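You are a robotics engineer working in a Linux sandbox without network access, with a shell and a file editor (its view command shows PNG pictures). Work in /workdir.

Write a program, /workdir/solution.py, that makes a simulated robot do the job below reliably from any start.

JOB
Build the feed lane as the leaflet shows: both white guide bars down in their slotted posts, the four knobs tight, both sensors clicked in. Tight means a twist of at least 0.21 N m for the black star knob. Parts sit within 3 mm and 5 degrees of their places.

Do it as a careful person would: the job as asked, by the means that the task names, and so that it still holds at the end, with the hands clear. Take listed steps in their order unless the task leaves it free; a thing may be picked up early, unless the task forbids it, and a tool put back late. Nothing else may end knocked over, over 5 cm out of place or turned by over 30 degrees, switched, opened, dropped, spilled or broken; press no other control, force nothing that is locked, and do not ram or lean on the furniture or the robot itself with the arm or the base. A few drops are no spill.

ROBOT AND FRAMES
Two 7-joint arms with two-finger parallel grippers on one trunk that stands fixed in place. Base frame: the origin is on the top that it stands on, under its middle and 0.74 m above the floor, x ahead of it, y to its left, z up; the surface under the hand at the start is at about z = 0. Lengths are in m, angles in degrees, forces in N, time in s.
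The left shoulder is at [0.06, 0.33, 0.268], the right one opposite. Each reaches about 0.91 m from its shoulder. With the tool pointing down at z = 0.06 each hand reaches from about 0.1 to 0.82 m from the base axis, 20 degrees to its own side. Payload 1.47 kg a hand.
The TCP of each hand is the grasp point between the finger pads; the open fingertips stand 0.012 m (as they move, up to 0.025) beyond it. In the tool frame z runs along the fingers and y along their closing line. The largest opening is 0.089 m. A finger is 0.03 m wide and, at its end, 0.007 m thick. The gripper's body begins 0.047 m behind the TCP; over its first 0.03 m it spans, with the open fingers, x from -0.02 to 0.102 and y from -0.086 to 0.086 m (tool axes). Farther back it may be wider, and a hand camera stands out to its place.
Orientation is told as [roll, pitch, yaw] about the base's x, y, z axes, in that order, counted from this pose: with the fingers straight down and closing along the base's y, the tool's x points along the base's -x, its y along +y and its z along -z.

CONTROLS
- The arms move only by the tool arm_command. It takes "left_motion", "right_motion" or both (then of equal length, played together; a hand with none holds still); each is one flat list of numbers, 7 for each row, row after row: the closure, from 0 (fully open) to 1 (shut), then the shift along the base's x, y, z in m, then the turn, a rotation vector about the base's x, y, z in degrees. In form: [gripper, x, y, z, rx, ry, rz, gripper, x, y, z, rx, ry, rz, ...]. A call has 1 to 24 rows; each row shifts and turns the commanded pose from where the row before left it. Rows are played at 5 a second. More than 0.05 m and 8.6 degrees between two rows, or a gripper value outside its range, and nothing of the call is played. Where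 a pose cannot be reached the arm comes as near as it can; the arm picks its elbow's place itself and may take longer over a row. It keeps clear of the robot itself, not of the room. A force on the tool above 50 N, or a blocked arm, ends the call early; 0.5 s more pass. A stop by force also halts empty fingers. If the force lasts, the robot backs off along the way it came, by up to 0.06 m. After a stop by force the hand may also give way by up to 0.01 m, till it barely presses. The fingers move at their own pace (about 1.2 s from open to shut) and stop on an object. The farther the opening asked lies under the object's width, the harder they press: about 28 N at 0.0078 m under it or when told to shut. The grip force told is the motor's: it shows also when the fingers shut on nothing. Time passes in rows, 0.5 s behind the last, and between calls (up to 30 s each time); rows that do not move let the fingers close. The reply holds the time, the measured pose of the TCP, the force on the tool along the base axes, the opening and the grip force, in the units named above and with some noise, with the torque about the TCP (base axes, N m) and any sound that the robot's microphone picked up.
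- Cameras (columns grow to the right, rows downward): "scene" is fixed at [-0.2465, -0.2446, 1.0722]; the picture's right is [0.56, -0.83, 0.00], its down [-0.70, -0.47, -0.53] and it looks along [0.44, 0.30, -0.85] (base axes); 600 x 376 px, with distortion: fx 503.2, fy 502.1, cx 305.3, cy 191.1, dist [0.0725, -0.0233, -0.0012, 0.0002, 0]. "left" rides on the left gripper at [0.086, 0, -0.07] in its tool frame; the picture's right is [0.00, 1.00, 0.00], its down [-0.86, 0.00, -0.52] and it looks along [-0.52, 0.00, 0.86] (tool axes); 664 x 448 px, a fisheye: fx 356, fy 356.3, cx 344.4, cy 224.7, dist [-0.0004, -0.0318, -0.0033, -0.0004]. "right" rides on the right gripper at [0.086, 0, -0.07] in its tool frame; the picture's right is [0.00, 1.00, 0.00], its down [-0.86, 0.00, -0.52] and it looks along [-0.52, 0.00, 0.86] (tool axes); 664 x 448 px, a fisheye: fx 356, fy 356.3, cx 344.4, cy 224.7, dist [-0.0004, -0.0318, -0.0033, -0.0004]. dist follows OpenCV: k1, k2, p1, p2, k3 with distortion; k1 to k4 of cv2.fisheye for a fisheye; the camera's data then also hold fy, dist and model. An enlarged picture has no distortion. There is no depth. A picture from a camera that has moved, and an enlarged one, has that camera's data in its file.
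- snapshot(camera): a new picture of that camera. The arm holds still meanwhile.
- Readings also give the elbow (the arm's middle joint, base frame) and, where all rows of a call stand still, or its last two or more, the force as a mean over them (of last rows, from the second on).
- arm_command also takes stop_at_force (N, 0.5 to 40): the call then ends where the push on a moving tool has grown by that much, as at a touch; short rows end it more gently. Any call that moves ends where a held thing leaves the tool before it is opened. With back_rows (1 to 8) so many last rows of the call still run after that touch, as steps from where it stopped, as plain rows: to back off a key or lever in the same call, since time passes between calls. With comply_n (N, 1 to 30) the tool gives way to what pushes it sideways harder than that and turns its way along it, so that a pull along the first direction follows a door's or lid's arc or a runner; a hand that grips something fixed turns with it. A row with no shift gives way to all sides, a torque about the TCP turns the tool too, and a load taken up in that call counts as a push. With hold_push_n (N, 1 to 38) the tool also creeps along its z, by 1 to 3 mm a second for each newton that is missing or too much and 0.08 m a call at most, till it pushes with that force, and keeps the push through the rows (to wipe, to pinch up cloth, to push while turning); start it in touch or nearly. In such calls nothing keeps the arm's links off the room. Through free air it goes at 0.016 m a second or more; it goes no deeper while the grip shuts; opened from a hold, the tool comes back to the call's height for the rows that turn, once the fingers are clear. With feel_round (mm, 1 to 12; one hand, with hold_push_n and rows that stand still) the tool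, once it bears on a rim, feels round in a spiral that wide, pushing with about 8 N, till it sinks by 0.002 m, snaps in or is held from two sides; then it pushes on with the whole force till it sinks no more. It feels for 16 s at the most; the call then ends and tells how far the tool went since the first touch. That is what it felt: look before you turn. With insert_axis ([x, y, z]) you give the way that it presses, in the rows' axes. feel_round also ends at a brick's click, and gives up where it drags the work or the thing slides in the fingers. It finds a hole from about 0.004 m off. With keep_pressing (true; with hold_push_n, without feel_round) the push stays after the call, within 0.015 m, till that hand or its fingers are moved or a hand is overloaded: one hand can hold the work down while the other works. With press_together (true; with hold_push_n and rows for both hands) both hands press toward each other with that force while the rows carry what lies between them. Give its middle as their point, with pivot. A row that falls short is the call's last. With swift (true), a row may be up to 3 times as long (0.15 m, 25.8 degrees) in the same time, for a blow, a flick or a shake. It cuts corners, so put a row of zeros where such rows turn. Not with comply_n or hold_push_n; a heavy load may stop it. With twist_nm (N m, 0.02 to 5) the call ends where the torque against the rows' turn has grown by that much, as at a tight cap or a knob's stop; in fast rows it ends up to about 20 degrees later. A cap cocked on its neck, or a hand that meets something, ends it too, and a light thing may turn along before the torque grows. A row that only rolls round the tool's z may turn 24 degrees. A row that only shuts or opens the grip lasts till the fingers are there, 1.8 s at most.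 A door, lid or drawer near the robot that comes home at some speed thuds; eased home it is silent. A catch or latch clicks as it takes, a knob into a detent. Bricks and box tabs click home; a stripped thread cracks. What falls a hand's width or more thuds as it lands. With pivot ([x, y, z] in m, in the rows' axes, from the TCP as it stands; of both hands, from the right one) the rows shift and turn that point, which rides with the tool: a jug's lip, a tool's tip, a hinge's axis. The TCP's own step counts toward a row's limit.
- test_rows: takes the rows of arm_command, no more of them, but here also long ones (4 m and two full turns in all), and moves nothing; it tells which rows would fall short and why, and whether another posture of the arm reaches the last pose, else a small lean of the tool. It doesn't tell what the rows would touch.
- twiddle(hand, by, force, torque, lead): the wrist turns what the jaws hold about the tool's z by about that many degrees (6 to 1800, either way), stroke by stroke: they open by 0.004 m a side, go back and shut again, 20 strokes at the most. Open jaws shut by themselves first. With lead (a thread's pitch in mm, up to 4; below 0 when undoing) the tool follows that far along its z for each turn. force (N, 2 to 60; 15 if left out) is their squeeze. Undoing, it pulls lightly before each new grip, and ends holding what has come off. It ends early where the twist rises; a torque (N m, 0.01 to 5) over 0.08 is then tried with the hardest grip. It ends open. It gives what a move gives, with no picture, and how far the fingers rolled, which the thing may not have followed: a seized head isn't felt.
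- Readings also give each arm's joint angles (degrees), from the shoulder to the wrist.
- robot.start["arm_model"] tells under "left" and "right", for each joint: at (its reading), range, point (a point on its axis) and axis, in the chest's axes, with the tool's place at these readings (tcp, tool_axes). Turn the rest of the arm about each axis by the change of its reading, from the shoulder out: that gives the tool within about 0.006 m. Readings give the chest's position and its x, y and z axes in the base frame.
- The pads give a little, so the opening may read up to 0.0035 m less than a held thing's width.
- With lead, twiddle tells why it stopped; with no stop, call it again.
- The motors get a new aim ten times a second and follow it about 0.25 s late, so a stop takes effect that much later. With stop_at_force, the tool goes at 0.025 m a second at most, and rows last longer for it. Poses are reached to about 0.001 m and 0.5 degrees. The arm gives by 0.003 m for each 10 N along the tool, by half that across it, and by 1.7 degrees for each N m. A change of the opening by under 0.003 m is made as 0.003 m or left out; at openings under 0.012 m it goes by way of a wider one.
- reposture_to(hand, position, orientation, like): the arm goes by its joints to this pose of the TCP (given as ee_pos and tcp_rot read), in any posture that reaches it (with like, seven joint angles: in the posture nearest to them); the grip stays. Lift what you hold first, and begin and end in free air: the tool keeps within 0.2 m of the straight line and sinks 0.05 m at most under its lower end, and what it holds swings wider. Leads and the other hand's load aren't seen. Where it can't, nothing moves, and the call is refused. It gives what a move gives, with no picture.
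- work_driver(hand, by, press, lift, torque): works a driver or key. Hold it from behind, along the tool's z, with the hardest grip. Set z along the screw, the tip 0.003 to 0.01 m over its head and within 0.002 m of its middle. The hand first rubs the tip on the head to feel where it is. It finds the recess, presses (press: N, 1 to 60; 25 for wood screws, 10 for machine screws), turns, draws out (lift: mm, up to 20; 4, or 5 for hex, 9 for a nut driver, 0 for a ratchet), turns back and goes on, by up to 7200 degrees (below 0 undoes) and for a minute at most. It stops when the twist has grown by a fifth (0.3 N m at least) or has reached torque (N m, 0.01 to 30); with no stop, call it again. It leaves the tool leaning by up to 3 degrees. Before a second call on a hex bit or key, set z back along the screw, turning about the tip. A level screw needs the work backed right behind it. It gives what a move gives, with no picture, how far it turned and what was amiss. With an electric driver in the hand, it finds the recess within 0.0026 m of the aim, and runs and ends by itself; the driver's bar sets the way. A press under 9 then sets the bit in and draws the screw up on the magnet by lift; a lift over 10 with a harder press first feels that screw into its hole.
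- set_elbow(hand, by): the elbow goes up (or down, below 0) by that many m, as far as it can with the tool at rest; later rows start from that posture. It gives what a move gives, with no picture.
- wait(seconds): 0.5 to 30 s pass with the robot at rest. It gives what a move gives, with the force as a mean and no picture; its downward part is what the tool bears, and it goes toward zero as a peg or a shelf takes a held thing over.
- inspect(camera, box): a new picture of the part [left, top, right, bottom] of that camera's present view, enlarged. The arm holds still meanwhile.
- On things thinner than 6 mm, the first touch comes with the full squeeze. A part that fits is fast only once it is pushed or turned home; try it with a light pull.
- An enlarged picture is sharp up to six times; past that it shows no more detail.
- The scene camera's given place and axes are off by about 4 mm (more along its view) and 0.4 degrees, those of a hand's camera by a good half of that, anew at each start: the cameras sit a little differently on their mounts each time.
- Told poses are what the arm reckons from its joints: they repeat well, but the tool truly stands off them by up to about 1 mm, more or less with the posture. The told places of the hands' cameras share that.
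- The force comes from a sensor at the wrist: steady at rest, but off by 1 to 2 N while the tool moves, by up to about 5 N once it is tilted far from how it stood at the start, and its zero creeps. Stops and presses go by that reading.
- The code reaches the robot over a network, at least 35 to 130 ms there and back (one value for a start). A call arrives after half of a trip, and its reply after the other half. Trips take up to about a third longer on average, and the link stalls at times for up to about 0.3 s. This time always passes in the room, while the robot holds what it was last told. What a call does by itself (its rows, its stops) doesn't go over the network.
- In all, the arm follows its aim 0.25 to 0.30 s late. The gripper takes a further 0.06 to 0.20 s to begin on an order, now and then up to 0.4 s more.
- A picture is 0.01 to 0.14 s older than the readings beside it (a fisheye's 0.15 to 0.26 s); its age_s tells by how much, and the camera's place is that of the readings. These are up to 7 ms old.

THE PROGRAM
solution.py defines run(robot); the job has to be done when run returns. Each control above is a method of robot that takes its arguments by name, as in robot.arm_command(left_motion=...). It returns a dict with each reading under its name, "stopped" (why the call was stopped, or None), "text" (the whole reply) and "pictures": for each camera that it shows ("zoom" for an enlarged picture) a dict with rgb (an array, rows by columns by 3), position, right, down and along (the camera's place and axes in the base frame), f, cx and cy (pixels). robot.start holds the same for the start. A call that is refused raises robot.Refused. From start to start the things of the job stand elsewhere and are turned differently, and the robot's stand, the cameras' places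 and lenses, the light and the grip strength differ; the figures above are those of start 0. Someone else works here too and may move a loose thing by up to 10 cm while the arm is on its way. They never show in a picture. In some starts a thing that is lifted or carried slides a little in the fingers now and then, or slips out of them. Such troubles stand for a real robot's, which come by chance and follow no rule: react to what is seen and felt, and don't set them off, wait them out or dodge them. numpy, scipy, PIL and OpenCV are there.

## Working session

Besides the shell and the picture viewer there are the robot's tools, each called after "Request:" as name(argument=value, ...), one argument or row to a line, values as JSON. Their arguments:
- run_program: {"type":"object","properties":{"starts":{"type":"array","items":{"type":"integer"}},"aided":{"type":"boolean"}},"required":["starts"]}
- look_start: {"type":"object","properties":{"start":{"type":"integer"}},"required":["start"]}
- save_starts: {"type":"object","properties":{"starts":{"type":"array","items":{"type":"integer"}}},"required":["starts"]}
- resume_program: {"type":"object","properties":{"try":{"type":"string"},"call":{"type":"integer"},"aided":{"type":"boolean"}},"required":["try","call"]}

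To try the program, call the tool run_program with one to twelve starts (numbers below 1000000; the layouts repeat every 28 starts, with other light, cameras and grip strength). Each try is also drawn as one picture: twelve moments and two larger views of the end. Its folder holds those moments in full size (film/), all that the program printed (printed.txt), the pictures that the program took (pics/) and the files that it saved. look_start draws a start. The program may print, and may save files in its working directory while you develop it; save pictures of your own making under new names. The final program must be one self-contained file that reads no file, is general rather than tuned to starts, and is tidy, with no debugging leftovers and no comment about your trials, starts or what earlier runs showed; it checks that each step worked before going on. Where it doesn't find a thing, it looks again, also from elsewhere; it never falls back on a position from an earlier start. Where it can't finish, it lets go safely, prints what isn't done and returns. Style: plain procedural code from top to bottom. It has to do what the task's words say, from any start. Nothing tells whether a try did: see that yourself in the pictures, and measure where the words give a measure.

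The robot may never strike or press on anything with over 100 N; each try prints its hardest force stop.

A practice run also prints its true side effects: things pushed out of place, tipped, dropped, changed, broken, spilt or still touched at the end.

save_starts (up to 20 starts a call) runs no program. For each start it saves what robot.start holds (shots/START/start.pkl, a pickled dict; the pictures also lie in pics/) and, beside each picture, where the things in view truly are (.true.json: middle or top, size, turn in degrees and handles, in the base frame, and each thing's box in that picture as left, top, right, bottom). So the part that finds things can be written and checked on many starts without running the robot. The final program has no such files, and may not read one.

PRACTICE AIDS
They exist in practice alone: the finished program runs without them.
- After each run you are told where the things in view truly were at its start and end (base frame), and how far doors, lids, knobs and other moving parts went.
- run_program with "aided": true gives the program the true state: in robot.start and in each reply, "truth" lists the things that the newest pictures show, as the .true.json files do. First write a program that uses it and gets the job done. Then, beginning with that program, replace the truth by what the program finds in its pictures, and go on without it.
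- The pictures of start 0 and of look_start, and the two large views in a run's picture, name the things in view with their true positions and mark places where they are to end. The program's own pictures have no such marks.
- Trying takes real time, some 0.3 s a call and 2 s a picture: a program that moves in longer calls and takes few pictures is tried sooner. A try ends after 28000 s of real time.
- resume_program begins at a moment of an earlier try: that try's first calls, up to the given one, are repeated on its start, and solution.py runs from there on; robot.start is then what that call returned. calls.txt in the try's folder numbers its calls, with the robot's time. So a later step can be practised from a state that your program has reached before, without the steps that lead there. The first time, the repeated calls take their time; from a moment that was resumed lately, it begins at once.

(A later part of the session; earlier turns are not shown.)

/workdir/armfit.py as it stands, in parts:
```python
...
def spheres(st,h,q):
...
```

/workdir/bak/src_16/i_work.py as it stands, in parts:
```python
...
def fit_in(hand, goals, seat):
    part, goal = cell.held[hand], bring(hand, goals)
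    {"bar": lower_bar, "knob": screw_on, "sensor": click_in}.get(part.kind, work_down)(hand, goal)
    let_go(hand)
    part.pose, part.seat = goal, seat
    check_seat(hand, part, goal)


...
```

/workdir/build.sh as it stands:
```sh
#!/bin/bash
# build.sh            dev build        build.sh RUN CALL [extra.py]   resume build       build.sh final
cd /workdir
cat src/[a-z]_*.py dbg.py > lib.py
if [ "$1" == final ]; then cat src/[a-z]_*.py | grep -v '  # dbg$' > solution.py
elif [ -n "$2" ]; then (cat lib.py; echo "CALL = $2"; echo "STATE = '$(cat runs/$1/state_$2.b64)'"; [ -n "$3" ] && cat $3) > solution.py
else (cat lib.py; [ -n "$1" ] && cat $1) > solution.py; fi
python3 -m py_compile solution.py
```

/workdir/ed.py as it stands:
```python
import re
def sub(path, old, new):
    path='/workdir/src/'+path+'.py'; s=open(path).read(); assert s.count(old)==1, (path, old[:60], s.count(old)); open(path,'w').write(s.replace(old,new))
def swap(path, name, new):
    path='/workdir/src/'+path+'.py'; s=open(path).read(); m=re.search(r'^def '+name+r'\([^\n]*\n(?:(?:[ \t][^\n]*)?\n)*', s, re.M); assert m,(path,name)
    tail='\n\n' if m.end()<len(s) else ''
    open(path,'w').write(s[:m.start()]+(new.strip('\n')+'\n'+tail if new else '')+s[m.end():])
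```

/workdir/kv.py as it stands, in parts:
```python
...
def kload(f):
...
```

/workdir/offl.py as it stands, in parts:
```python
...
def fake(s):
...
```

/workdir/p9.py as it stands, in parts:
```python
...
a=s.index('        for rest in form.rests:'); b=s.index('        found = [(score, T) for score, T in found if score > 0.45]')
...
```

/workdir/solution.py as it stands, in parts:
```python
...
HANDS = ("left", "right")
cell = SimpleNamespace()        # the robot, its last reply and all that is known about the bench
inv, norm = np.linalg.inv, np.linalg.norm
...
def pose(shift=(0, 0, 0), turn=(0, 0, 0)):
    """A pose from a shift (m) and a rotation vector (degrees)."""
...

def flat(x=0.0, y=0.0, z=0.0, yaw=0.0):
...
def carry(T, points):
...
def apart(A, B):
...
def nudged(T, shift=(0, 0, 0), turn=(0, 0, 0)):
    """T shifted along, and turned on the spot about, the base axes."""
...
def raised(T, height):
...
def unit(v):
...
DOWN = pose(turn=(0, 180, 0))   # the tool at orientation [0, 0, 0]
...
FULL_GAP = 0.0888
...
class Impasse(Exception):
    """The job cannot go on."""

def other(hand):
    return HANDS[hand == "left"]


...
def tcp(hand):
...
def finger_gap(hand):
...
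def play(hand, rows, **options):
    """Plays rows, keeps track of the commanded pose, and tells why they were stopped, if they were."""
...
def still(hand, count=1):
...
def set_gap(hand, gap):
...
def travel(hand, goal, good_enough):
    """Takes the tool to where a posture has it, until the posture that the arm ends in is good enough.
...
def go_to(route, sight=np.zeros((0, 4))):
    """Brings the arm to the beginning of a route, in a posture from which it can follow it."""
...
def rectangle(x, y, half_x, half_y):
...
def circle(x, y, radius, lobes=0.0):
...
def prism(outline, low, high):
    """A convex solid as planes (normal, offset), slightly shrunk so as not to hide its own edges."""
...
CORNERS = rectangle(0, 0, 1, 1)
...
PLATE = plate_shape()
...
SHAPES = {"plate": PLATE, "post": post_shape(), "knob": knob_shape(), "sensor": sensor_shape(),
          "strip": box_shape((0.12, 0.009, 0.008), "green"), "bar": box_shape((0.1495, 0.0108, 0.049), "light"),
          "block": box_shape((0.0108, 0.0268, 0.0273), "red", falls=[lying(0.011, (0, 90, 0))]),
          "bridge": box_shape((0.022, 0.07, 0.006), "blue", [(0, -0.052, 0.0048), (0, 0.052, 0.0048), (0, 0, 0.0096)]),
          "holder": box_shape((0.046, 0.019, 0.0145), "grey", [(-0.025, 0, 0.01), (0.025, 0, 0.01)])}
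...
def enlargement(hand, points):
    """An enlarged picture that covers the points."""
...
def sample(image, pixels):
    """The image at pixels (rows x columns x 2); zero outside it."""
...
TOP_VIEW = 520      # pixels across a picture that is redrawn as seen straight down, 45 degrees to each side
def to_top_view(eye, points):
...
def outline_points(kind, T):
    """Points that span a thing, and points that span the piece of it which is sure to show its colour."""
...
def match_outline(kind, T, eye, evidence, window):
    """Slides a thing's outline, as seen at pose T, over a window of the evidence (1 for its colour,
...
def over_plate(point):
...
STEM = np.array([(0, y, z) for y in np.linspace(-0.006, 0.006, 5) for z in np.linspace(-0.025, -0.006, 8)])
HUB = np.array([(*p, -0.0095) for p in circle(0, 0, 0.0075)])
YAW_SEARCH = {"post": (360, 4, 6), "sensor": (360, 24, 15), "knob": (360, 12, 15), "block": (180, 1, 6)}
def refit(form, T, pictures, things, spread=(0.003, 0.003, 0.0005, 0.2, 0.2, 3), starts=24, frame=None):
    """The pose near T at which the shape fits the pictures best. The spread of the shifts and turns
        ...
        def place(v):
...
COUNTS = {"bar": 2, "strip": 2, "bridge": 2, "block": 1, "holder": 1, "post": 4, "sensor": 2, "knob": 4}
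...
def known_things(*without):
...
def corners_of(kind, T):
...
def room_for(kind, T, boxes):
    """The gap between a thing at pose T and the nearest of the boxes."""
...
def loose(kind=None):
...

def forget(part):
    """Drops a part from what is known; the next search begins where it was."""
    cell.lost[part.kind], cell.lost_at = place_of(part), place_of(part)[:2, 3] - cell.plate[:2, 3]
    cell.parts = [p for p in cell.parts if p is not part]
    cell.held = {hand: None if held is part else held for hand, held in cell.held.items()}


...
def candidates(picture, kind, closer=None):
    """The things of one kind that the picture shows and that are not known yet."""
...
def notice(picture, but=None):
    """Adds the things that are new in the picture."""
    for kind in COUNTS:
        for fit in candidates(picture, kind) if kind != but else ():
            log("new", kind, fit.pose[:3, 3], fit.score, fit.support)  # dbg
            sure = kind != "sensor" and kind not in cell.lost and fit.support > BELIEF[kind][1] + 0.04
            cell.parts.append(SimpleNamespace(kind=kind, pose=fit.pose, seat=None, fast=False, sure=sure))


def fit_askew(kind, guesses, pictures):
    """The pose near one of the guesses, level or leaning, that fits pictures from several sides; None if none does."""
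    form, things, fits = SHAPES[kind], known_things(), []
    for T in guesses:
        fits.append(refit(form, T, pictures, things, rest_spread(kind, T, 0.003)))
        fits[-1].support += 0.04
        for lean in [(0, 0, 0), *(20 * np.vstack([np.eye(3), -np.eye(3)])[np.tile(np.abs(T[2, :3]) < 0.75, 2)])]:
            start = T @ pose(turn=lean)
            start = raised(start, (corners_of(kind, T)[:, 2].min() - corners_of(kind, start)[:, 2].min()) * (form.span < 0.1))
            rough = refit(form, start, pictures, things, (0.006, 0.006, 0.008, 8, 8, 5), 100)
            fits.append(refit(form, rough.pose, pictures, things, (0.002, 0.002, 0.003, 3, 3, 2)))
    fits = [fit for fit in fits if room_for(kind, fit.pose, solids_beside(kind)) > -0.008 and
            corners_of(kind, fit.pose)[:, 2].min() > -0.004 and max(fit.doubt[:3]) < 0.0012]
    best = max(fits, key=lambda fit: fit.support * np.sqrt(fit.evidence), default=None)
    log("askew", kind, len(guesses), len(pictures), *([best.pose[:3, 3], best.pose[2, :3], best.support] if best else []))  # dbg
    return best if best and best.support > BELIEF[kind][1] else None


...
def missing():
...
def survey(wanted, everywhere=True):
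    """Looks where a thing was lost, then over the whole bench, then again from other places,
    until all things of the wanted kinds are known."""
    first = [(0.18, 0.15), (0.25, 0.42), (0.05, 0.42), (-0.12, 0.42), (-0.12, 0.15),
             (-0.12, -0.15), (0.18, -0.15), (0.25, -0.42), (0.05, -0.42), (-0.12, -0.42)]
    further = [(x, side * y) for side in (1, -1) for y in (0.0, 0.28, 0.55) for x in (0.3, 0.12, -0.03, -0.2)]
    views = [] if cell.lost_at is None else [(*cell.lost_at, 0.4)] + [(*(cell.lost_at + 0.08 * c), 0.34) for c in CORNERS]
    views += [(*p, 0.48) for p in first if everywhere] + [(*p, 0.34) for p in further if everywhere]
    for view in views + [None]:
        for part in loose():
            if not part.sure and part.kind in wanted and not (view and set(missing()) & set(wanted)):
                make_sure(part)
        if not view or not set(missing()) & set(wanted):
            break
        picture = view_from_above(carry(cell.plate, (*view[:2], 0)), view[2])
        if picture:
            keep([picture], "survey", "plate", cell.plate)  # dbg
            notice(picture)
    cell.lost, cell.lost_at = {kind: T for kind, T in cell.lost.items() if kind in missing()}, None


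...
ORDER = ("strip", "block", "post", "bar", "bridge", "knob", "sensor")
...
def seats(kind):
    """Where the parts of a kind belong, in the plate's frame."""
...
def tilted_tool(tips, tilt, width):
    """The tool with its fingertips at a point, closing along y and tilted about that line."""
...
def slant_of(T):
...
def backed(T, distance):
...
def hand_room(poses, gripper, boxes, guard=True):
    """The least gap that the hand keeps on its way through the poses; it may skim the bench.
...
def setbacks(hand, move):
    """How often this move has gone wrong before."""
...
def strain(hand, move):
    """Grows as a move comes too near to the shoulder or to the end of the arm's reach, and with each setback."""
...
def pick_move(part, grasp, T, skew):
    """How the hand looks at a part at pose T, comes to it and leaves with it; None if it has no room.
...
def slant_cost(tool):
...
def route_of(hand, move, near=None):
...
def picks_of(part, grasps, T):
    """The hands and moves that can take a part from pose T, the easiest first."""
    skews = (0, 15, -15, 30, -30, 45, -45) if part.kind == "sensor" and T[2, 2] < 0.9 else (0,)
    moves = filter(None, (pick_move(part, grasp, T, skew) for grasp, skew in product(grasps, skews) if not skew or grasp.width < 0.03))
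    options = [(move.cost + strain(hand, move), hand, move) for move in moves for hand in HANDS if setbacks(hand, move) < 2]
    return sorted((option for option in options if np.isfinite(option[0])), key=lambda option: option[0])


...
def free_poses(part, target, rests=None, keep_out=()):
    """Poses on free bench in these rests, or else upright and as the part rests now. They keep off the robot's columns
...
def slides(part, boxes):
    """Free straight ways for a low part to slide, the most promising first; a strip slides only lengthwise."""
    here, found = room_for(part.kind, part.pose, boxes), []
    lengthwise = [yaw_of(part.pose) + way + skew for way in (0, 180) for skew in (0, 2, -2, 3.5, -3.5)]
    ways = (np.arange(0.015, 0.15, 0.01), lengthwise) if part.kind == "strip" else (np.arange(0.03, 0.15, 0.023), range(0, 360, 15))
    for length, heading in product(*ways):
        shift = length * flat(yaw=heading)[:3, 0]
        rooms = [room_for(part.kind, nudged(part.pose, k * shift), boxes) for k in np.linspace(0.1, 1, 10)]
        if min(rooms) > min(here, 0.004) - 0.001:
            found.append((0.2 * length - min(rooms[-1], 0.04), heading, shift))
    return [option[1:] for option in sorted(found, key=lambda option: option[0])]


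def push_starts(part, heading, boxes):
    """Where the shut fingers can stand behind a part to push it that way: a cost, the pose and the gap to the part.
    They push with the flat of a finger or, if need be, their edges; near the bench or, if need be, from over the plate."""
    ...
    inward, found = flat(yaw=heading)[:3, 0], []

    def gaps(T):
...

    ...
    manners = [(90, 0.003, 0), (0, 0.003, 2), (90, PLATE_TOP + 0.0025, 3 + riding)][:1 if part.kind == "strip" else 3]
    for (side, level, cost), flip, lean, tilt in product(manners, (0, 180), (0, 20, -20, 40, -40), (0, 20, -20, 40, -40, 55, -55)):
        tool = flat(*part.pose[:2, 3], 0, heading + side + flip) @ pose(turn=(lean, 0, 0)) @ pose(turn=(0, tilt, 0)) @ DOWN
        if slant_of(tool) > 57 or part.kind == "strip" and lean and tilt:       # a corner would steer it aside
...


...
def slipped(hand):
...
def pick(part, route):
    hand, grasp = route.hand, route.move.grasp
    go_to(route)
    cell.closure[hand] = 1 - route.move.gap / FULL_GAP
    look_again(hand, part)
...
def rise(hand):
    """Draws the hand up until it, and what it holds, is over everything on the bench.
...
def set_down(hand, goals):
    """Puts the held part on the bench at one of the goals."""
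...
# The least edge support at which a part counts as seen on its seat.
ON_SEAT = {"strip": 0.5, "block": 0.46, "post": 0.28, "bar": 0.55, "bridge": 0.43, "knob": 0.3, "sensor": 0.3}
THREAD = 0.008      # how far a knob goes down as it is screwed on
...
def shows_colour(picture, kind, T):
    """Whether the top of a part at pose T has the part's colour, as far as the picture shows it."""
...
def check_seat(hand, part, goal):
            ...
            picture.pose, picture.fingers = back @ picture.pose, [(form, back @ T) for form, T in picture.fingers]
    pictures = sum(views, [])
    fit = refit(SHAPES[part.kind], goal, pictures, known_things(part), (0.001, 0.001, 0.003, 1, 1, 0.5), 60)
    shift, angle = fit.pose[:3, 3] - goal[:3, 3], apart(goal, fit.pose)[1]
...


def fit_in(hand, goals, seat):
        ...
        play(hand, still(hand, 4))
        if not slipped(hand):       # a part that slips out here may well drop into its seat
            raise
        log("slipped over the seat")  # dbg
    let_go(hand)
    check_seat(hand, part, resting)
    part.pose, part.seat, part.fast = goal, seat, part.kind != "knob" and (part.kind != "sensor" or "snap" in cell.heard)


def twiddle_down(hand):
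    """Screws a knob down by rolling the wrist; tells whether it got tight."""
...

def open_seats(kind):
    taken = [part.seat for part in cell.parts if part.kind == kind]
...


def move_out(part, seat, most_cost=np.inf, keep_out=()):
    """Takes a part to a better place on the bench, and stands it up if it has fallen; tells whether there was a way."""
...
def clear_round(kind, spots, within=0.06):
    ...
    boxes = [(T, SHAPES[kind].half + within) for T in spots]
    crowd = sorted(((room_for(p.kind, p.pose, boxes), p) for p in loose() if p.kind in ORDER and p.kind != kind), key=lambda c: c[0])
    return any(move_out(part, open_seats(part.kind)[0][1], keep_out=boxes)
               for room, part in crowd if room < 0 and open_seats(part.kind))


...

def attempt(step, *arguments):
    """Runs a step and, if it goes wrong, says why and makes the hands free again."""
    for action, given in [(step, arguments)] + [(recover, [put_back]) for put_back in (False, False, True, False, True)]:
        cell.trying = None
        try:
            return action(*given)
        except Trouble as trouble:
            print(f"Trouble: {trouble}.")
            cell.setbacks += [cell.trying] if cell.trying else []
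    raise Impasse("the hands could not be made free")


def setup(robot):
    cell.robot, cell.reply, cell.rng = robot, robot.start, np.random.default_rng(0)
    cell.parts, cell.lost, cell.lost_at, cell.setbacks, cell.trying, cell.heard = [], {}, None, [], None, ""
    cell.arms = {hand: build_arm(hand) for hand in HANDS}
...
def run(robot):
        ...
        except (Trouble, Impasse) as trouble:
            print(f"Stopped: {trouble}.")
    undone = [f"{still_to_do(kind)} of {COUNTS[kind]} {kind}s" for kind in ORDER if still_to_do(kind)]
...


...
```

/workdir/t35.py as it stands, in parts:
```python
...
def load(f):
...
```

```bash
cd /workdir; python3 - <<'E'
from ed import *
sub('i_work','''    pictures = sum(views, [])
''','''    pictures = [picture for view in views for picture in view[:1 if part.kind == "block" else 2]]       # its edges are round
''')
sub('i_work','"block": 0.46, "post": 0.28','"block": 0.52, "post": 0.27')
sub('g_parts','max(fit.doubt[:3]) < 0.0012]','max(fit.doubt[:3]) < most_doubt]')
sub('g_parts','''    form, things, fits = SHAPES[kind], known_things(), []
    for T in guesses:''','''    form, things, fits = SHAPES[kind], known_things(), []
    most_doubt = 0.0012 if form.colour == "light" else 0.003        # many other things are light, too
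    for T in guesses:''')
sub('g_parts','''        for fit in candidates(picture, kind) if kind != but else ():''','''        for fit in candidates(picture, kind) if kind != but and open_count(kind) else ():''')
sub('g_parts','''def forget(part):''','''def open_count(kind):
    """How many things of a kind are not on a seat yet."""
    return COUNTS[kind] - sum(part.seat is not None for part in cell.parts if part.kind == kind)


def forget(part):''')
sub('g_parts','''            if not part.sure and part.kind in wanted and not (view and set(missing()) & set(wanted)):
''','''            matters = part.kind in wanted or over_plate(part.pose[:3, 3])
            if matters and not part.sure and not (view and set(missing()) & set(wanted)):
''')
sub('i_work','''        if not slipped(hand):       # a part that slips out here may well drop into its seat
            raise
''','''        if not slipped(hand):       # a part that slips out here may well drop into its seat
            cell.lost_at = (goal - cell.plate)[:2, 3]
            raise
''')
sub('i_work','''part.kind != "knob" and (part.kind != "sensor" or "snap" in cell.heard)
''','''part.kind != "knob" and (part.kind != "sensor" or "snap" in cell.heard)
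    cell.parts = [p for p in cell.parts if p.seat is not None or open_count(p.kind)]
    report(f"The {part.kind} is on its seat.")
''')
swap('i_work','recover','''
def recover(put_back, spare):
    """After a trouble: brings both hands up, empty. What they hold goes to a free place, or back to where it was;
    with `spare` room under it for fingers that stand out."""
    for hand in HANDS:
        part = cell.held[hand]
        play(hand, still(hand, 4))
        if slipped(hand):
            forget(part)
        if not cell.held[hand] and finger_gap(hand) > (1 - cell.closure[hand]) * FULL_GAP + 0.002:
            set_gap(hand, finger_gap(hand) + 0.009)
        rise(hand)
        if cell.held[hand]:
            goals = ([] if put_back else free_poses(part, tcp(hand)[:3, 3])) or [part.pose]
            set_down(hand, [raised(goal, spare) for goal in goals])
            if spare:
                forget(part)
''')
swap('i_work','attempt','''
def attempt(step, *arguments):
    """Runs a step and, if it goes wrong, says why and makes the hands free again."""
    if cell.reply["clock"] > PATIENCE:
        raise Impasse("too much time has gone by")
    ways_out = (False, 0), (False, 0), (True, 0), (False, 0.012), (True, 0.012)
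    for action, given in [(step, arguments)] + [(recover, way) for way in ways_out]:
        cell.trying = None
        try:
            return action(*given)
        except Trouble as trouble:
            report(f"Trouble: {trouble}.")
            cell.setbacks += [cell.trying] if cell.trying else []
    raise Impasse("the hands could not be made free")
''')
sub('i_work','''def open_seats(kind):''','''PATIENCE = 5400     # s after which no further step is begun


def open_seats(kind):''')
sub('i_work','''    hand, grasp = route.hand, route.move.grasp
''','''    hand, grasp = route.hand, route.move.grasp
    report(f"The {hand} hand takes the {part.kind} at {part.pose[:3, 3].round(3)}.")
''')
sub('i_work','''    go_to(route)
    cell.setbacks.append(cell.trying)''','''    report(f"The {hand} hand pushes the {part.kind} at {part.pose[:3, 3].round(3)}.")
    go_to(route)
    cell.setbacks.append(cell.trying)''')
sub('i_work','''print(f"Stopped: {trouble}.")''','''report(f"Stopped: {trouble}.")''')
sub('c_move','''def other(hand):''','''def report(text):
    print(f"{cell.reply['clock']:.0f} s: {text}")


def other(hand):''')
sub('h_plan','''    moves = filter(None, (pick_move(part, grasp, T, skew) for grasp, skew in product(grasps, skews) if not skew or grasp.width < 0.03))
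''','''    holds = [(grasp, skew) for grasp, skew in product(grasps, skews) if not skew or grasp.width < 0.03]
    moves = filter(None, (pick_move(part, grasp, T, skew) for grasp, skew in holds))
''')
sub('h_plan','''    ways = (np.arange(0.015, 0.15, 0.01), lengthwise) if part.kind == "strip" else (np.arange(0.03, 0.15, 0.023), range(0, 360, 15))
    for length, heading in product(*ways):''','''    shortest, step, headings = (0.015, 0.01, lengthwise) if part.kind == "strip" else (0.03, 0.023, range(0, 360, 15))
    for length, heading in product(np.arange(shortest, 0.15, step), headings):''')
sub('h_plan','''    for (side, level, cost), flip, lean, tilt in product(manners, (0, 180), (0, 20, -20, 40, -40), (0, 20, -20, 40, -40, 55, -55)):
''','''    leans = 0, 20, -20, 40, -40
    for (side, level, cost), flip, lean, tilt in product(manners, (0, 180), leans, (*leans, 55, -55)):
''')
sub('i_work','''    crowd = sorted(((room_for(p.kind, p.pose, boxes), p) for p in loose() if p.kind in ORDER and p.kind != kind), key=lambda c: c[0])
    return any(move_out(part, open_seats(part.kind)[0][1], keep_out=boxes)
               for room, part in crowd if room < 0 and open_seats(part.kind))''','''    crowd = [(room_for(p.kind, p.pose, boxes), p) for p in loose() if p.kind in ORDER and p.kind != kind]
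    return any(move_out(part, open_seats(part.kind)[0][1], keep_out=boxes)
               for room, part in sorted(crowd, key=lambda c: c[0]) if room < 0)''')
E
./build.sh final; awk 'length>120{print FILENAME": "FNR": "$0}' solution.py; python3 -m pyflakes solution.py 2>/dev/null; grep -n 'clock' start0/pics/*.json | head -2; grep -n "log(\|keep(\|extras\|checkpoint" solution.py
```

```text
solution.py: 274: EASY = np.array([(-130, 130, 15), (-55, 55, 12), (-90, 90, 60), (35, 162, 6), (-80, 80, 30), (20, 120, 12), (-160, 160, 10)])
solution.py: 556:     travel(hand, route.way[0], lambda: len(ways_along(hand, joints(hand)[None], route.move, other_spheres(hand), 0.006)[0]))
solution.py: 613:                            rests=rests or [flat(z=half[2])], falls=list(falls), span=norm(edges[:, :3], axis=1).max() + 0.015)
solution.py: 661:     return shape((0.013, 0.013, 0.027), "orange", edges, [prism(circle(0, 0, r)[::2], low, high) for r, low, high in steps],
solution.py: 668:     return shape(half, colour, edges + [rim(circle(*h), z) for h in holes for z in (-half[2], half[2])], solids, falls=falls)
solution.py: 748:     return ((toward ** 2).sum(axis=1) - 2 * along * (unit(rays) @ toward.T) + along ** 2 < spheres[:, 3] ** 2).any(axis=1)
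solution.py: 842:     return SimpleNamespace(pose=place(values), support=support, shares=shares, evidence=match[best].max(axis=1) @ weight,
solution.py: 858:     cv2.fillConvexPoly(mask, cv2.convexHull(np.round(16 * np.clip(pixels, -9999, 9999)).astype(np.int32)), value, shift=4)
solution.py: 885:     return {"green": (green > 0.3) & (warm < 0.2), "blue": (warm < -0.9) & (green < 0.3), "red": (warm > 0.5) & (green < -0.3),
solution.py: 927:     return score, nudged(T, (*((np.array(at) - window) * 2 / TOP_VIEW * (eye[2] - outline_points(kind, T)[1][:, 2].mean())), 0))
solution.py: 961:             span, sectors, step = (1, 1, 1) if form.spins and abs(rest[2, 2]) > 0.9 else YAW_SEARCH.get(kind, (180, 1, 4))
solution.py: 965:                 tries = [match_outline(kind, nudged(T, spot - outline_points(kind, T)[1].mean(axis=0)), eye, evidence, window)
solution.py: 969:                     points, metal = (HUB, colours["brass"]) if kind == "knob" else (STEM, colours["grey"] | colours["light"])
solution.py: 970:                     score += 0.3 * sample(np.where(metal, bare, -0.5 * bare), to_top_view(eye, carry(T, points))[None]).mean()
solution.py: 1086:         fits = [(p, fit.pose) for p, fit in zip(pictures, fits) if fit.support > max(0.4, 0.8 * max(f.support for f in fits))]
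solution.py: 1241:             start = raised(start, (corners_of(kind, T)[:, 2].min() - corners_of(kind, start)[:, 2].min()) * (form.span < 0.1))
solution.py: 1285:     views = [] if cell.lost_at is None else [(*cell.lost_at, 0.4)] + [(*(cell.lost_at + 0.08 * c), 0.34) for c in CORNERS]
solution.py: 1387:             if width > 0.07 or abs((held @ inv(rest) @ T)[2, axis]) > 0.3 or (kind, axis) == ("post", 0) and abs(T[2, 2]) > 0.9:
solution.py: 1400:                 tool = inv(held) @ flat(*T[:3, 3], heading + turn) @ pose(turn=(roll, 0, 0)) @ tilted_tool(tips, tilt, width)
solution.py: 1402:                     found.append(SimpleNamespace(tool=tool, width=width, cost=100 * (abs(aside) + level - height) + 20 * width))
solution.py: 1471:         if slant_of(tool) > 5 and (hand_room(lifts, gripper, boxes) < 0.001 or hand_room(lifts, load, boxes, False) < snug):
solution.py: 1490:     return None if room < 0.001 else SimpleNamespace(poses=poses, tool=tool, gap=grasp.width + 0.008, goal=T, boxes=boxes,
solution.py: 1528:     options = [(move.cost + strain(hand, move), hand, move) for move in moves for hand in HANDS if setbacks(hand, move) < 2]
solution.py: 1558:     cost = np.abs(points[:, 1] - target[1] / 3) + 0.3 * np.abs(points[:, 0] - 0.3) + 2 * crowding - 5 * np.minimum(room, 0.07)
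solution.py: 1559:     chosen, (spacing, count) = [], (0.04, 80) if SHAPES[part.kind].span > 0.1 else (0.08, 10)      # long things fit at few
solution.py: 1670:     They push with the flat of a finger or, if need be, their edges; near the bench or, if need be, from over the plate."""
solution.py: 1681:         tool = flat(*part.pose[:2, 3], 0, heading + side + flip) @ pose(turn=(lean, 0, 0)) @ pose(turn=(0, tilt, 0)) @ DOWN
solution.py: 1689:             start = min(np.cumprod(gaps(backed(T, back)).min(axis=1) > 0.003).sum() for back in (0, 0.015, 0.03, 0.045)) - 1
solution.py: 1722:             cost = next(c for c, move in moves if move is routes[0].move) / 2 + routes[0].cost + route_of(*pick[1:]).cost
solution.py: 1733:         tool = part.pose @ flat(yaw=yaw) @ tilted_tool((0, 0, height + 0.0135 * abs(np.sin(np.radians(tilt)))), tilt, gap)
solution.py: 1858:     fits = [refit(form, tool @ part.grip, pictures, things, (lengthwise * slide, 0.0005, slide, 0.3, turn, 0.3), starts, tool)
solution.py: 1935: SEATED = {"strip": 0.0012, "block": 0.0022, "post": 0.0022, "bar": 0.006, "bridge": 0.004, "knob": 0.0035, "sensor": 0.004}
solution.py: 1954:     """Looks at the held part and at its place, and brings it just over the entry. Gives the tool's pose for the goal."""
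solution.py: 1989:     """Lowers a bar into both slots. An end that lands on its post twists the wrist; the bar is then moved away from it."""
solution.py: 2012:     marks = rectangle(-0.006, 0, 0.008, 0.01) if kind == "post" else CORNERS * np.maximum(0.4 * form.half, form.half - 0.008)[:2]
solution.py: 2030:     pictures = [picture for view in views for picture in view[:1 if part.kind == "block" else 2]]       # its edges are round
solution.py: 2059:     part.pose, part.seat, part.fast = goal, seat, part.kind != "knob" and (part.kind != "sensor" or "snap" in cell.heard)
875:    red, green, blue = np.log(sample(cv2.GaussianBlur(picture.rgb, (0, 0), 0.6), pixels) + 4).transpose(2, 0, 1)
```

```bash
cd /workdir; cp -r src bak/src_33pre; python3 - <<'E'
import glob,re,ast
def edit(old,new):
    n=0
    for f in glob.glob('src/*.py'):
        s=open(f).read()
        if old in s:
            n+=s.count(old); open(f,'w').write(s.replace(old,new))
    assert n==1,(n,old)
def brk(before,after,indent):
    edit(before+' '+after, before+'\n'+' '*indent+after)
src0=''.join(open(f).read() for f in sorted(glob.glob('src/*.py')))
brk('(-90, 90, 60), (35, 162, 6),','(-80, 80, 30)',17)
brk('    travel(hand, route.way[0],','lambda: len(ways_along',11)
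brk('falls=list(falls),','span=norm(',27)
brk('"orange", edges,','[prism(circle(0, 0, r)[::2]',17)
brk('for z in (-half[2], half[2])], solids,','falls=falls)',17)
brk('"blue": (warm < -0.9) & (green < 0.3),','"red": (warm',12)
brk('support=support, shares=shares,','evidence=match[best]',27)
brk('.astype(np.int32)),','value, shift=4)',23)
brk('    return score, nudged(T, (*((np.array(at) - window) * 2 / TOP_VIEW *','(eye[2] - outline_points',31)
brk('tries = [match_outline(kind, nudged(T, spot - outline_points(kind, T)[1].mean(axis=0)),','eye, evidence, window)',39)
edit('''eye, evidence, window)
                         for T in turned]''','''eye, evidence, window) for T in turned]''')
brk('for p, fit in zip(pictures, fits)','if fit.support > max(0.4',16)
brk('found.append(SimpleNamespace(tool=tool, width=width,','cost=100 * (abs(aside)',49)
brk('options = [(move.cost + strain(hand, move), hand, move)','for move in moves for hand in HANDS if setbacks',15)
brk('    fits = [refit(form, tool @ part.grip, pictures, things,','(lengthwise * slide,',18)
brk('"post": 0.0022, "bar": 0.006,','"bridge": 0.004, "knob": 0.0035',10)
src1=''.join(open(f).read() for f in sorted(glob.glob('src/*.py')))
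assert ast.dump(ast.parse(src0))==ast.dump(ast.parse(src1))
edit('''    return ((toward ** 2).sum(axis=1) - 2 * along * (unit(rays) @ toward.T) + along ** 2 < spheres[:, 3] ** 2).any(axis=1)''',
'''    squared_misses = (toward ** 2).sum(axis=1) - 2 * along * (unit(rays) @ toward.T) + along ** 2
    return (squared_misses < spheres[:, 3] ** 2).any(axis=1)''')
edit('''            span, sectors, step = (1, 1, 1) if form.spins and abs(rest[2, 2]) > 0.9 else YAW_SEARCH.get(kind, (180, 1, 4))''',
'''            looks_round = form.spins and abs(rest[2, 2]) > 0.9
            span, sectors, step = (1, 1, 1) if looks_round else YAW_SEARCH.get(kind, (180, 1, 4))''')
edit('''                    points, metal = (HUB, colours["brass"]) if kind == "knob" else (STEM, colours["grey"] | colours["light"])
                    score += 0.3 * sample(np.where(metal, bare, -0.5 * bare), to_top_view(eye, carry(T, points))[None]).mean()''',
'''                    metal = colours["brass"] if kind == "knob" else colours["grey"] | colours["light"]
                    end = to_top_view(eye, carry(T, HUB if kind == "knob" else STEM))
                    score += 0.3 * sample(np.where(metal, bare, -0.5 * bare), end[None]).mean()''')
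edit('''            start = raised(start, (corners_of(kind, T)[:, 2].min() - corners_of(kind, start)[:, 2].min()) * (form.span < 0.1))''',
'''            if form.span < 0.1:
                start = raised(start, corners_of(kind, T)[:, 2].min() - corners_of(kind, start)[:, 2].min())''')
edit('''    views = [] if cell.lost_at is None else [(*cell.lost_at, 0.4)] + [(*(cell.lost_at + 0.08 * c), 0.34) for c in CORNERS]''',
'''    views = [] if cell.lost_at is None else \\
        [(*cell.lost_at, 0.4)] + [(*(cell.lost_at + 0.08 * corner), 0.34) for corner in CORNERS]''')
edit('''            if width > 0.07 or abs((held @ inv(rest) @ T)[2, axis]) > 0.3 or (kind, axis) == ("post", 0) and abs(T[2, 2]) > 0.9:''',
'''            into_slot = (kind, axis) == ("post", 0) and abs(T[2, 2]) > 0.9
            if width > 0.07 or abs((held @ inv(rest) @ T)[2, axis]) > 0.3 or into_slot:''')
edit('''                tool = inv(held) @ flat(*T[:3, 3], heading + turn) @ pose(turn=(roll, 0, 0)) @ tilted_tool(tips, tilt, width)''',
'''                frame = inv(held) @ flat(*T[:3, 3], heading + turn) @ pose(turn=(roll, 0, 0))
                tool = frame @ tilted_tool(tips, tilt, width)''')
edit('''        if slant_of(tool) > 5 and (hand_room(lifts, gripper, boxes) < 0.001 or hand_room(lifts, load, boxes, False) < snug):''',
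'''        if slant_of(tool) > 5 and \\
                (hand_room(lifts, gripper, boxes) < 0.001 or hand_room(lifts, load, boxes, False) < snug):''')
edit('''    return None if room < 0.001 else SimpleNamespace(poses=poses, tool=tool, gap=grasp.width + 0.008, goal=T, boxes=boxes,
                                                     routes={}, cost=slant_cost(tool) - 100 * min(room, 0.012))''',
'''    if room < 0.001:
        return None
    return SimpleNamespace(poses=poses, tool=tool, gap=grasp.width + 0.008, goal=T, boxes=boxes, routes={},
                           cost=slant_cost(tool) - 100 * min(room, 0.012))''')
edit('''    cost = np.abs(points[:, 1] - target[1] / 3) + 0.3 * np.abs(points[:, 0] - 0.3) + 2 * crowding - 5 * np.minimum(room, 0.07)
    chosen, (spacing, count) = [], (0.04, 80) if SHAPES[part.kind].span > 0.1 else (0.08, 10)      # long things fit at few''',
'''    remoteness = np.abs(points[:, 1] - target[1] / 3) + 0.3 * np.abs(points[:, 0] - 0.3)
    cost, chosen = remoteness + 2 * crowding - 5 * np.minimum(room, 0.07), []
    spacing, count = (0.04, 80) if SHAPES[part.kind].span > 0.1 else (0.08, 10)     # long things fit at few''')
edit('''    They push with the flat of a finger or, if need be, their edges; near the bench or, if need be, from over the plate."""''',
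'''    They push with the flat of a finger near the bench or, if need be, with their edges or from over the plate."""''')
edit('''        tool = flat(*part.pose[:2, 3], 0, heading + side + flip) @ pose(turn=(lean, 0, 0)) @ pose(turn=(0, tilt, 0)) @ DOWN''',
'''        frame = flat(*part.pose[:2, 3], 0, heading + side + flip)
        tool = frame @ pose(turn=(lean, 0, 0)) @ pose(turn=(0, tilt, 0)) @ DOWN''')
edit('''            start = min(np.cumprod(gaps(backed(T, back)).min(axis=1) > 0.003).sum() for back in (0, 0.015, 0.03, 0.045)) - 1''',
'''            start = min(np.cumprod(gaps(backed(T, 0.015 * k)).min(axis=1) > 0.003).sum() for k in range(4)) - 1''')
edit('''            cost = next(c for c, move in moves if move is routes[0].move) / 2 + routes[0].cost + route_of(*pick[1:]).cost''',
'''            cost = next(c for c, move in moves if move is routes[0].move) / 2
            cost += routes[0].cost + route_of(*pick[1:]).cost''')
edit('''        tool = part.pose @ flat(yaw=yaw) @ tilted_tool((0, 0, height + 0.0135 * abs(np.sin(np.radians(tilt)))), tilt, gap)''',
'''        tips = (0, 0, height + 0.0135 * abs(np.sin(np.radians(tilt))))
        tool = part.pose @ flat(yaw=yaw) @ tilted_tool(tips, tilt, gap)''')
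edit('''    """Looks at the held part and at its place, and brings it just over the entry. Gives the tool's pose for the goal."""''',
'''    """Looks at the held part and its place, and brings it just over the entry. Gives the tool's pose for the goal."""''')
edit('''    """Lowers a bar into both slots. An end that lands on its post twists the wrist; the bar is then moved away from it."""''',
'''    """Lowers a bar into both slots. An end that lands on its post twists the wrist; the bar then moves away from it."""''')
edit('''    marks = rectangle(-0.006, 0, 0.008, 0.01) if kind == "post" else CORNERS * np.maximum(0.4 * form.half, form.half - 0.008)[:2]''',
'''    inset = np.maximum(0.4 * form.half, form.half - 0.008)[:2]
    marks = rectangle(-0.006, 0, 0.008, 0.01) if kind == "post" else CORNERS * inset''')
edit('''    pictures = [picture for view in views for picture in view[:1 if part.kind == "block" else 2]]       # its edges are round''',
'''    # The block's rounded edges are misleading in an enlargement.
    pictures = [picture for view in views for picture in view[:1 if part.kind == "block" else 2]]''')
edit('''    part.pose, part.seat, part.fast = goal, seat, part.kind != "knob" and (part.kind != "sensor" or "snap" in cell.heard)''',
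'''    part.pose, part.seat = goal, seat
    part.fast = part.kind != "knob" and (part.kind != "sensor" or "snap" in cell.heard)''')
edit('''SimpleNamespace(pose=place(values), support=support, shares=shares,
                           evidence=match[best].max(axis=1) @ weight,
''','''SimpleNamespace(pose=place(values), support=support, shares=shares,
                           evidence=match[best].max(axis=1) @ weight,
''')
E
./build.sh final; awk 'length>120{print FNR": "$0}' solution.py; ./build.sh; cat t14.py; cat > t94.py <<'E'
from kv import *
fake(0)
import glob
for f in sorted(glob.glob('runs/03[12]_*/k_*_after.pkl')):
    k=pickle.load(open(f,'rb'))
    if k['kind']!='block' or len(k['pics'])<4: continue
    k=kload(f)
    th=[(SHAPES[q['kind']],q['pose']) for q in k['parts'] if q['kind']!='block']+[(PLATE,k['plate'])]
    goal=k['plate']@seats('block')[0]
    fit=refit(SHAPES['block'],goal,k['pics'][0::2],th,(0.001,0.001,0.003,1,1,0.5),60)
    print(f[5:28],np.round((fit.pose[:3,3]-goal[:3,3])*1000,2),round(fit.support,3),round(apart(goal,fit.pose)[1],1),[shows_colour(p,'block',fit.pose) for p in k['pics'][0::2]])
E
OMP_NUM_THREADS=1 python3 t94.py & OMP_NUM_THREADS=1 python3 t14.py 9 | tail -30; wait
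```

```text
# offline: plan the whole job on a saved layout
from devp import *
import sys
def layout(s):
    fake(s if s<14 else 0); plate,parts=pickle.load(open(f'layouts/{s}.pkl','rb')); set_plate(plate); cell.parts=[p for p in parts if not over_plate(p.pose[:3,3])]
    for p in parts:
        p.fast=False; p.sure=True
        if p.kind=='sensor' and s==7 and p.pose[0,3]>0.1: p.pose=flat(*p.pose[:3,3],-90)@pose(turn=(0,96,0))
        if p.kind=='sensor' and s==13 and p.pose[0,3]<0.2: p.pose=flat(*p.pose[:3,3],49)@pose(turn=(0,96,0))
def job(s):
    layout(s); print(s,end=' ')
    def pk(part,route): cell.cur=part; cell.sl=f"{round(slant_of(route.move.tool)) or ''}"+(f'*{route.cost:.0f}' if route.cost>2 else '')
    def fi(hand,goals,seat):
        cell.cur.pose=goals[0]; cell.cur.seat=seat; print(f'{cell.cur.kind[:2]}{hand[0].upper()}{cell.sl or ""}',end='')
        if cell.cur.kind in('knob','sensor'):
            r=plan_reach(cell.cur,*((-0.008, 0.042, (0, 15, -15, 25, -25), SWING) if cell.cur.kind=='knob' else (0.027,0))); print(f'+{r.hand[0]}'+(f'*{r.cost:.0f}' if r.cost>2 else ''),end='')
    def sd(hand,goals): cell.cur.pose=goals[0]; print(f'({cell.cur.kind[:2]}{hand[0].upper()}{cell.sl or ""}>{goals[0][0,3]:.2f},{goals[0][1,3]:.2f}{"U" if cell.cur.kind=="sensor" and goals[0][2,2]>.9 else ""})',end='')
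    def dg(part,r): sh=(r.move.poses[3]-r.move.tool)[:3,3]; part.pose=nudged(part.pose,sh-.010*unit(sh)); print(f'<push {part.kind[:2]}{r.hand[0].upper()}{slant_of(r.move.tool):.0f}*{r.cost:.0f} {sh[:2]} tipz {carry(r.move.tool,(0,0,tip_reach(0)))[2]:.3f} z {r.move.tool[:3,2].round(2)} xdot {abs(r.move.tool[:3,0]@unit(sh)):.1f}>',end='')
    lib.pick,lib.fit_in,lib.set_down,lib.shove,lib.survey,lib.log=pk,fi,sd,dg,lambda *k,**o:None,lambda *a:print('AHEAD',a[1],end=' ') if a[0]=='ahead' else None
    for kind in ORDER:
        t0=time.time()
        if kind in ('post','bar'): any(clear_ahead(kind) for _ in range(8)); print(f'[{time.time()-t0:.0f}]' if time.time()-t0>4 else '',end='')
        for _ in range(8):
            if not loose(kind) or not open_seats(kind): break
            t0=time.time()
            try: fit_next(kind)
            except Trouble as e: print('!!',e,[p.pose[:3,3] for p in loose(kind)],end=' '); break
            finally: print(f'[{time.time()-t0:.0f}]' if time.time()-t0>4 else '',end=' ',flush=True)
    print()
if __name__=='__main__':
    for s in map(int,sys.argv[1:]): job(s)
031_start46/k_0239_afte [ 0.03 -0.77 -0.09] 0.708 0.3 [np.True_, np.True_]
031_start65/k_0221_afte [-0.31 -0.1  -0.3 ] 0.719 0.2 [np.True_, np.True_]
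031_start97/k_0178_afte [-0.16 -0.34  0.06] 0.756 0.2 [np.True_, np.True_]
032_start100/k_0299_aft [ 0.72 -0.16  0.39] 0.725 0.5 [np.True_, np.True_]
032_start101/k_0611_aft [-0.47 -0.4   0.22] 0.703 0.2 [np.True_, np.True_]
032_start103/k_0464_aft [-0.27 -0.05  0.47] 0.747 0.3 [np.True_, np.True_]
032_start104/k_0445_aft [ 0.17  0.14 -1.15] 0.745 0.4 [np.True_, np.True_]
032_start105/k_0334_aft [-0.7  -1.09 -0.04] 0.678 0.3 [np.True_, np.True_]
032_start112/k_0364_aft [0.88 0.31 0.61] 0.719 0.7 [np.True_, np.True_]
032_start112/k_0412_aft [0.55 0.44 0.5 ] 0.72 0.8 [np.True_, np.True_]
032_start112/k_0460_aft [0.78 0.28 0.31] 0.679 0.8 [np.True_, np.True_]
032_start112/k_0508_aft [0.94 0.53 0.71] 0.719 0.8 [np.True_, np.True_]
032_start112/k_0556_aft [0.76 0.13 0.6 ] 0.708 0.7 [np.True_, np.True_]
032_start112/k_0604_aft [0.8  0.28 0.34] 0.675 0.8 [np.True_, np.True_]
032_start112/k_0652_aft [0.37 0.18 0.62] 0.693 0.9 [np.True_, np.True_]
032_start112/k_0700_aft [0.98 0.34 0.46] 0.7 0.7 [np.True_, np.True_]
032_start112/k_0748_aft [0.89 0.29 0.32] 0.733 0.6 [np.True_, np.True_]
032_start114/k_0312_aft [0.68 0.7  0.66] 0.687 0.5 [np.True_, np.True_]
032_start118/k_0456_aft [0.72 0.35 0.11] 0.713 0.8 [np.True_, np.True_]
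032_start122/k_0356_aft [0.5  0.08 0.18] 0.645 0.2 [np.True_, np.True_]
032_start122/k_0405_aft [ 0.33  0.11 -0.26] 0.676 0.3 [np.True_, np.True_]
9 stL (blR15*4>0.45,-0.04)[5] blR [13]poR poR poL poL [12]baR baL brR (brL45*4>0.45,0.15)[8] brL knL+r knL+r (knL15>0.45,0.06)[8] knL+l knL+r[11] (seL>0.45,-0.04)[10] seR46*8+r[45] seR45+l 
```

```bash
cd /workdir; cp -r src bak/src_33; ./build.sh final; cp solution.py bak/final_33.py; wc solution.py; python3 - <<'E'
import ast,builtins
t=ast.parse(open('/workdir/solution.py').read())
names={n.id for n in ast.walk(t) if isinstance(n,ast.Name) and isinstance(n.ctx,ast.Load)}
defs={n.id for n in ast.walk(t) if isinstance(n,ast.Name) and isinstance(n.ctx,ast.Store)}|{n.name for n in ast.walk(t) if isinstance(n,(ast.FunctionDef,ast.ClassDef))}|{a.arg for n in ast.walk(t) if isinstance(n,ast.arguments) for a in n.args+n.kwonlyargs+[x for x in (n.vararg,n.kwarg) if x]}|{(a.asname or a.name) for n in ast.walk(t) if isinstance(n,(ast.Import,ast.ImportFrom)) for a in n.names}|{n.name for n in ast.walk(t) if isinstance(n,ast.ExceptHandler)}
print('undefined',names-defs-set(dir(builtins))); print('unused',{n.name for n in t.body if isinstance(n,ast.FunctionDef)}-names)
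E
```

```text
  2323  14966 115319 solution.py
undefined set()
unused {'run'}
```

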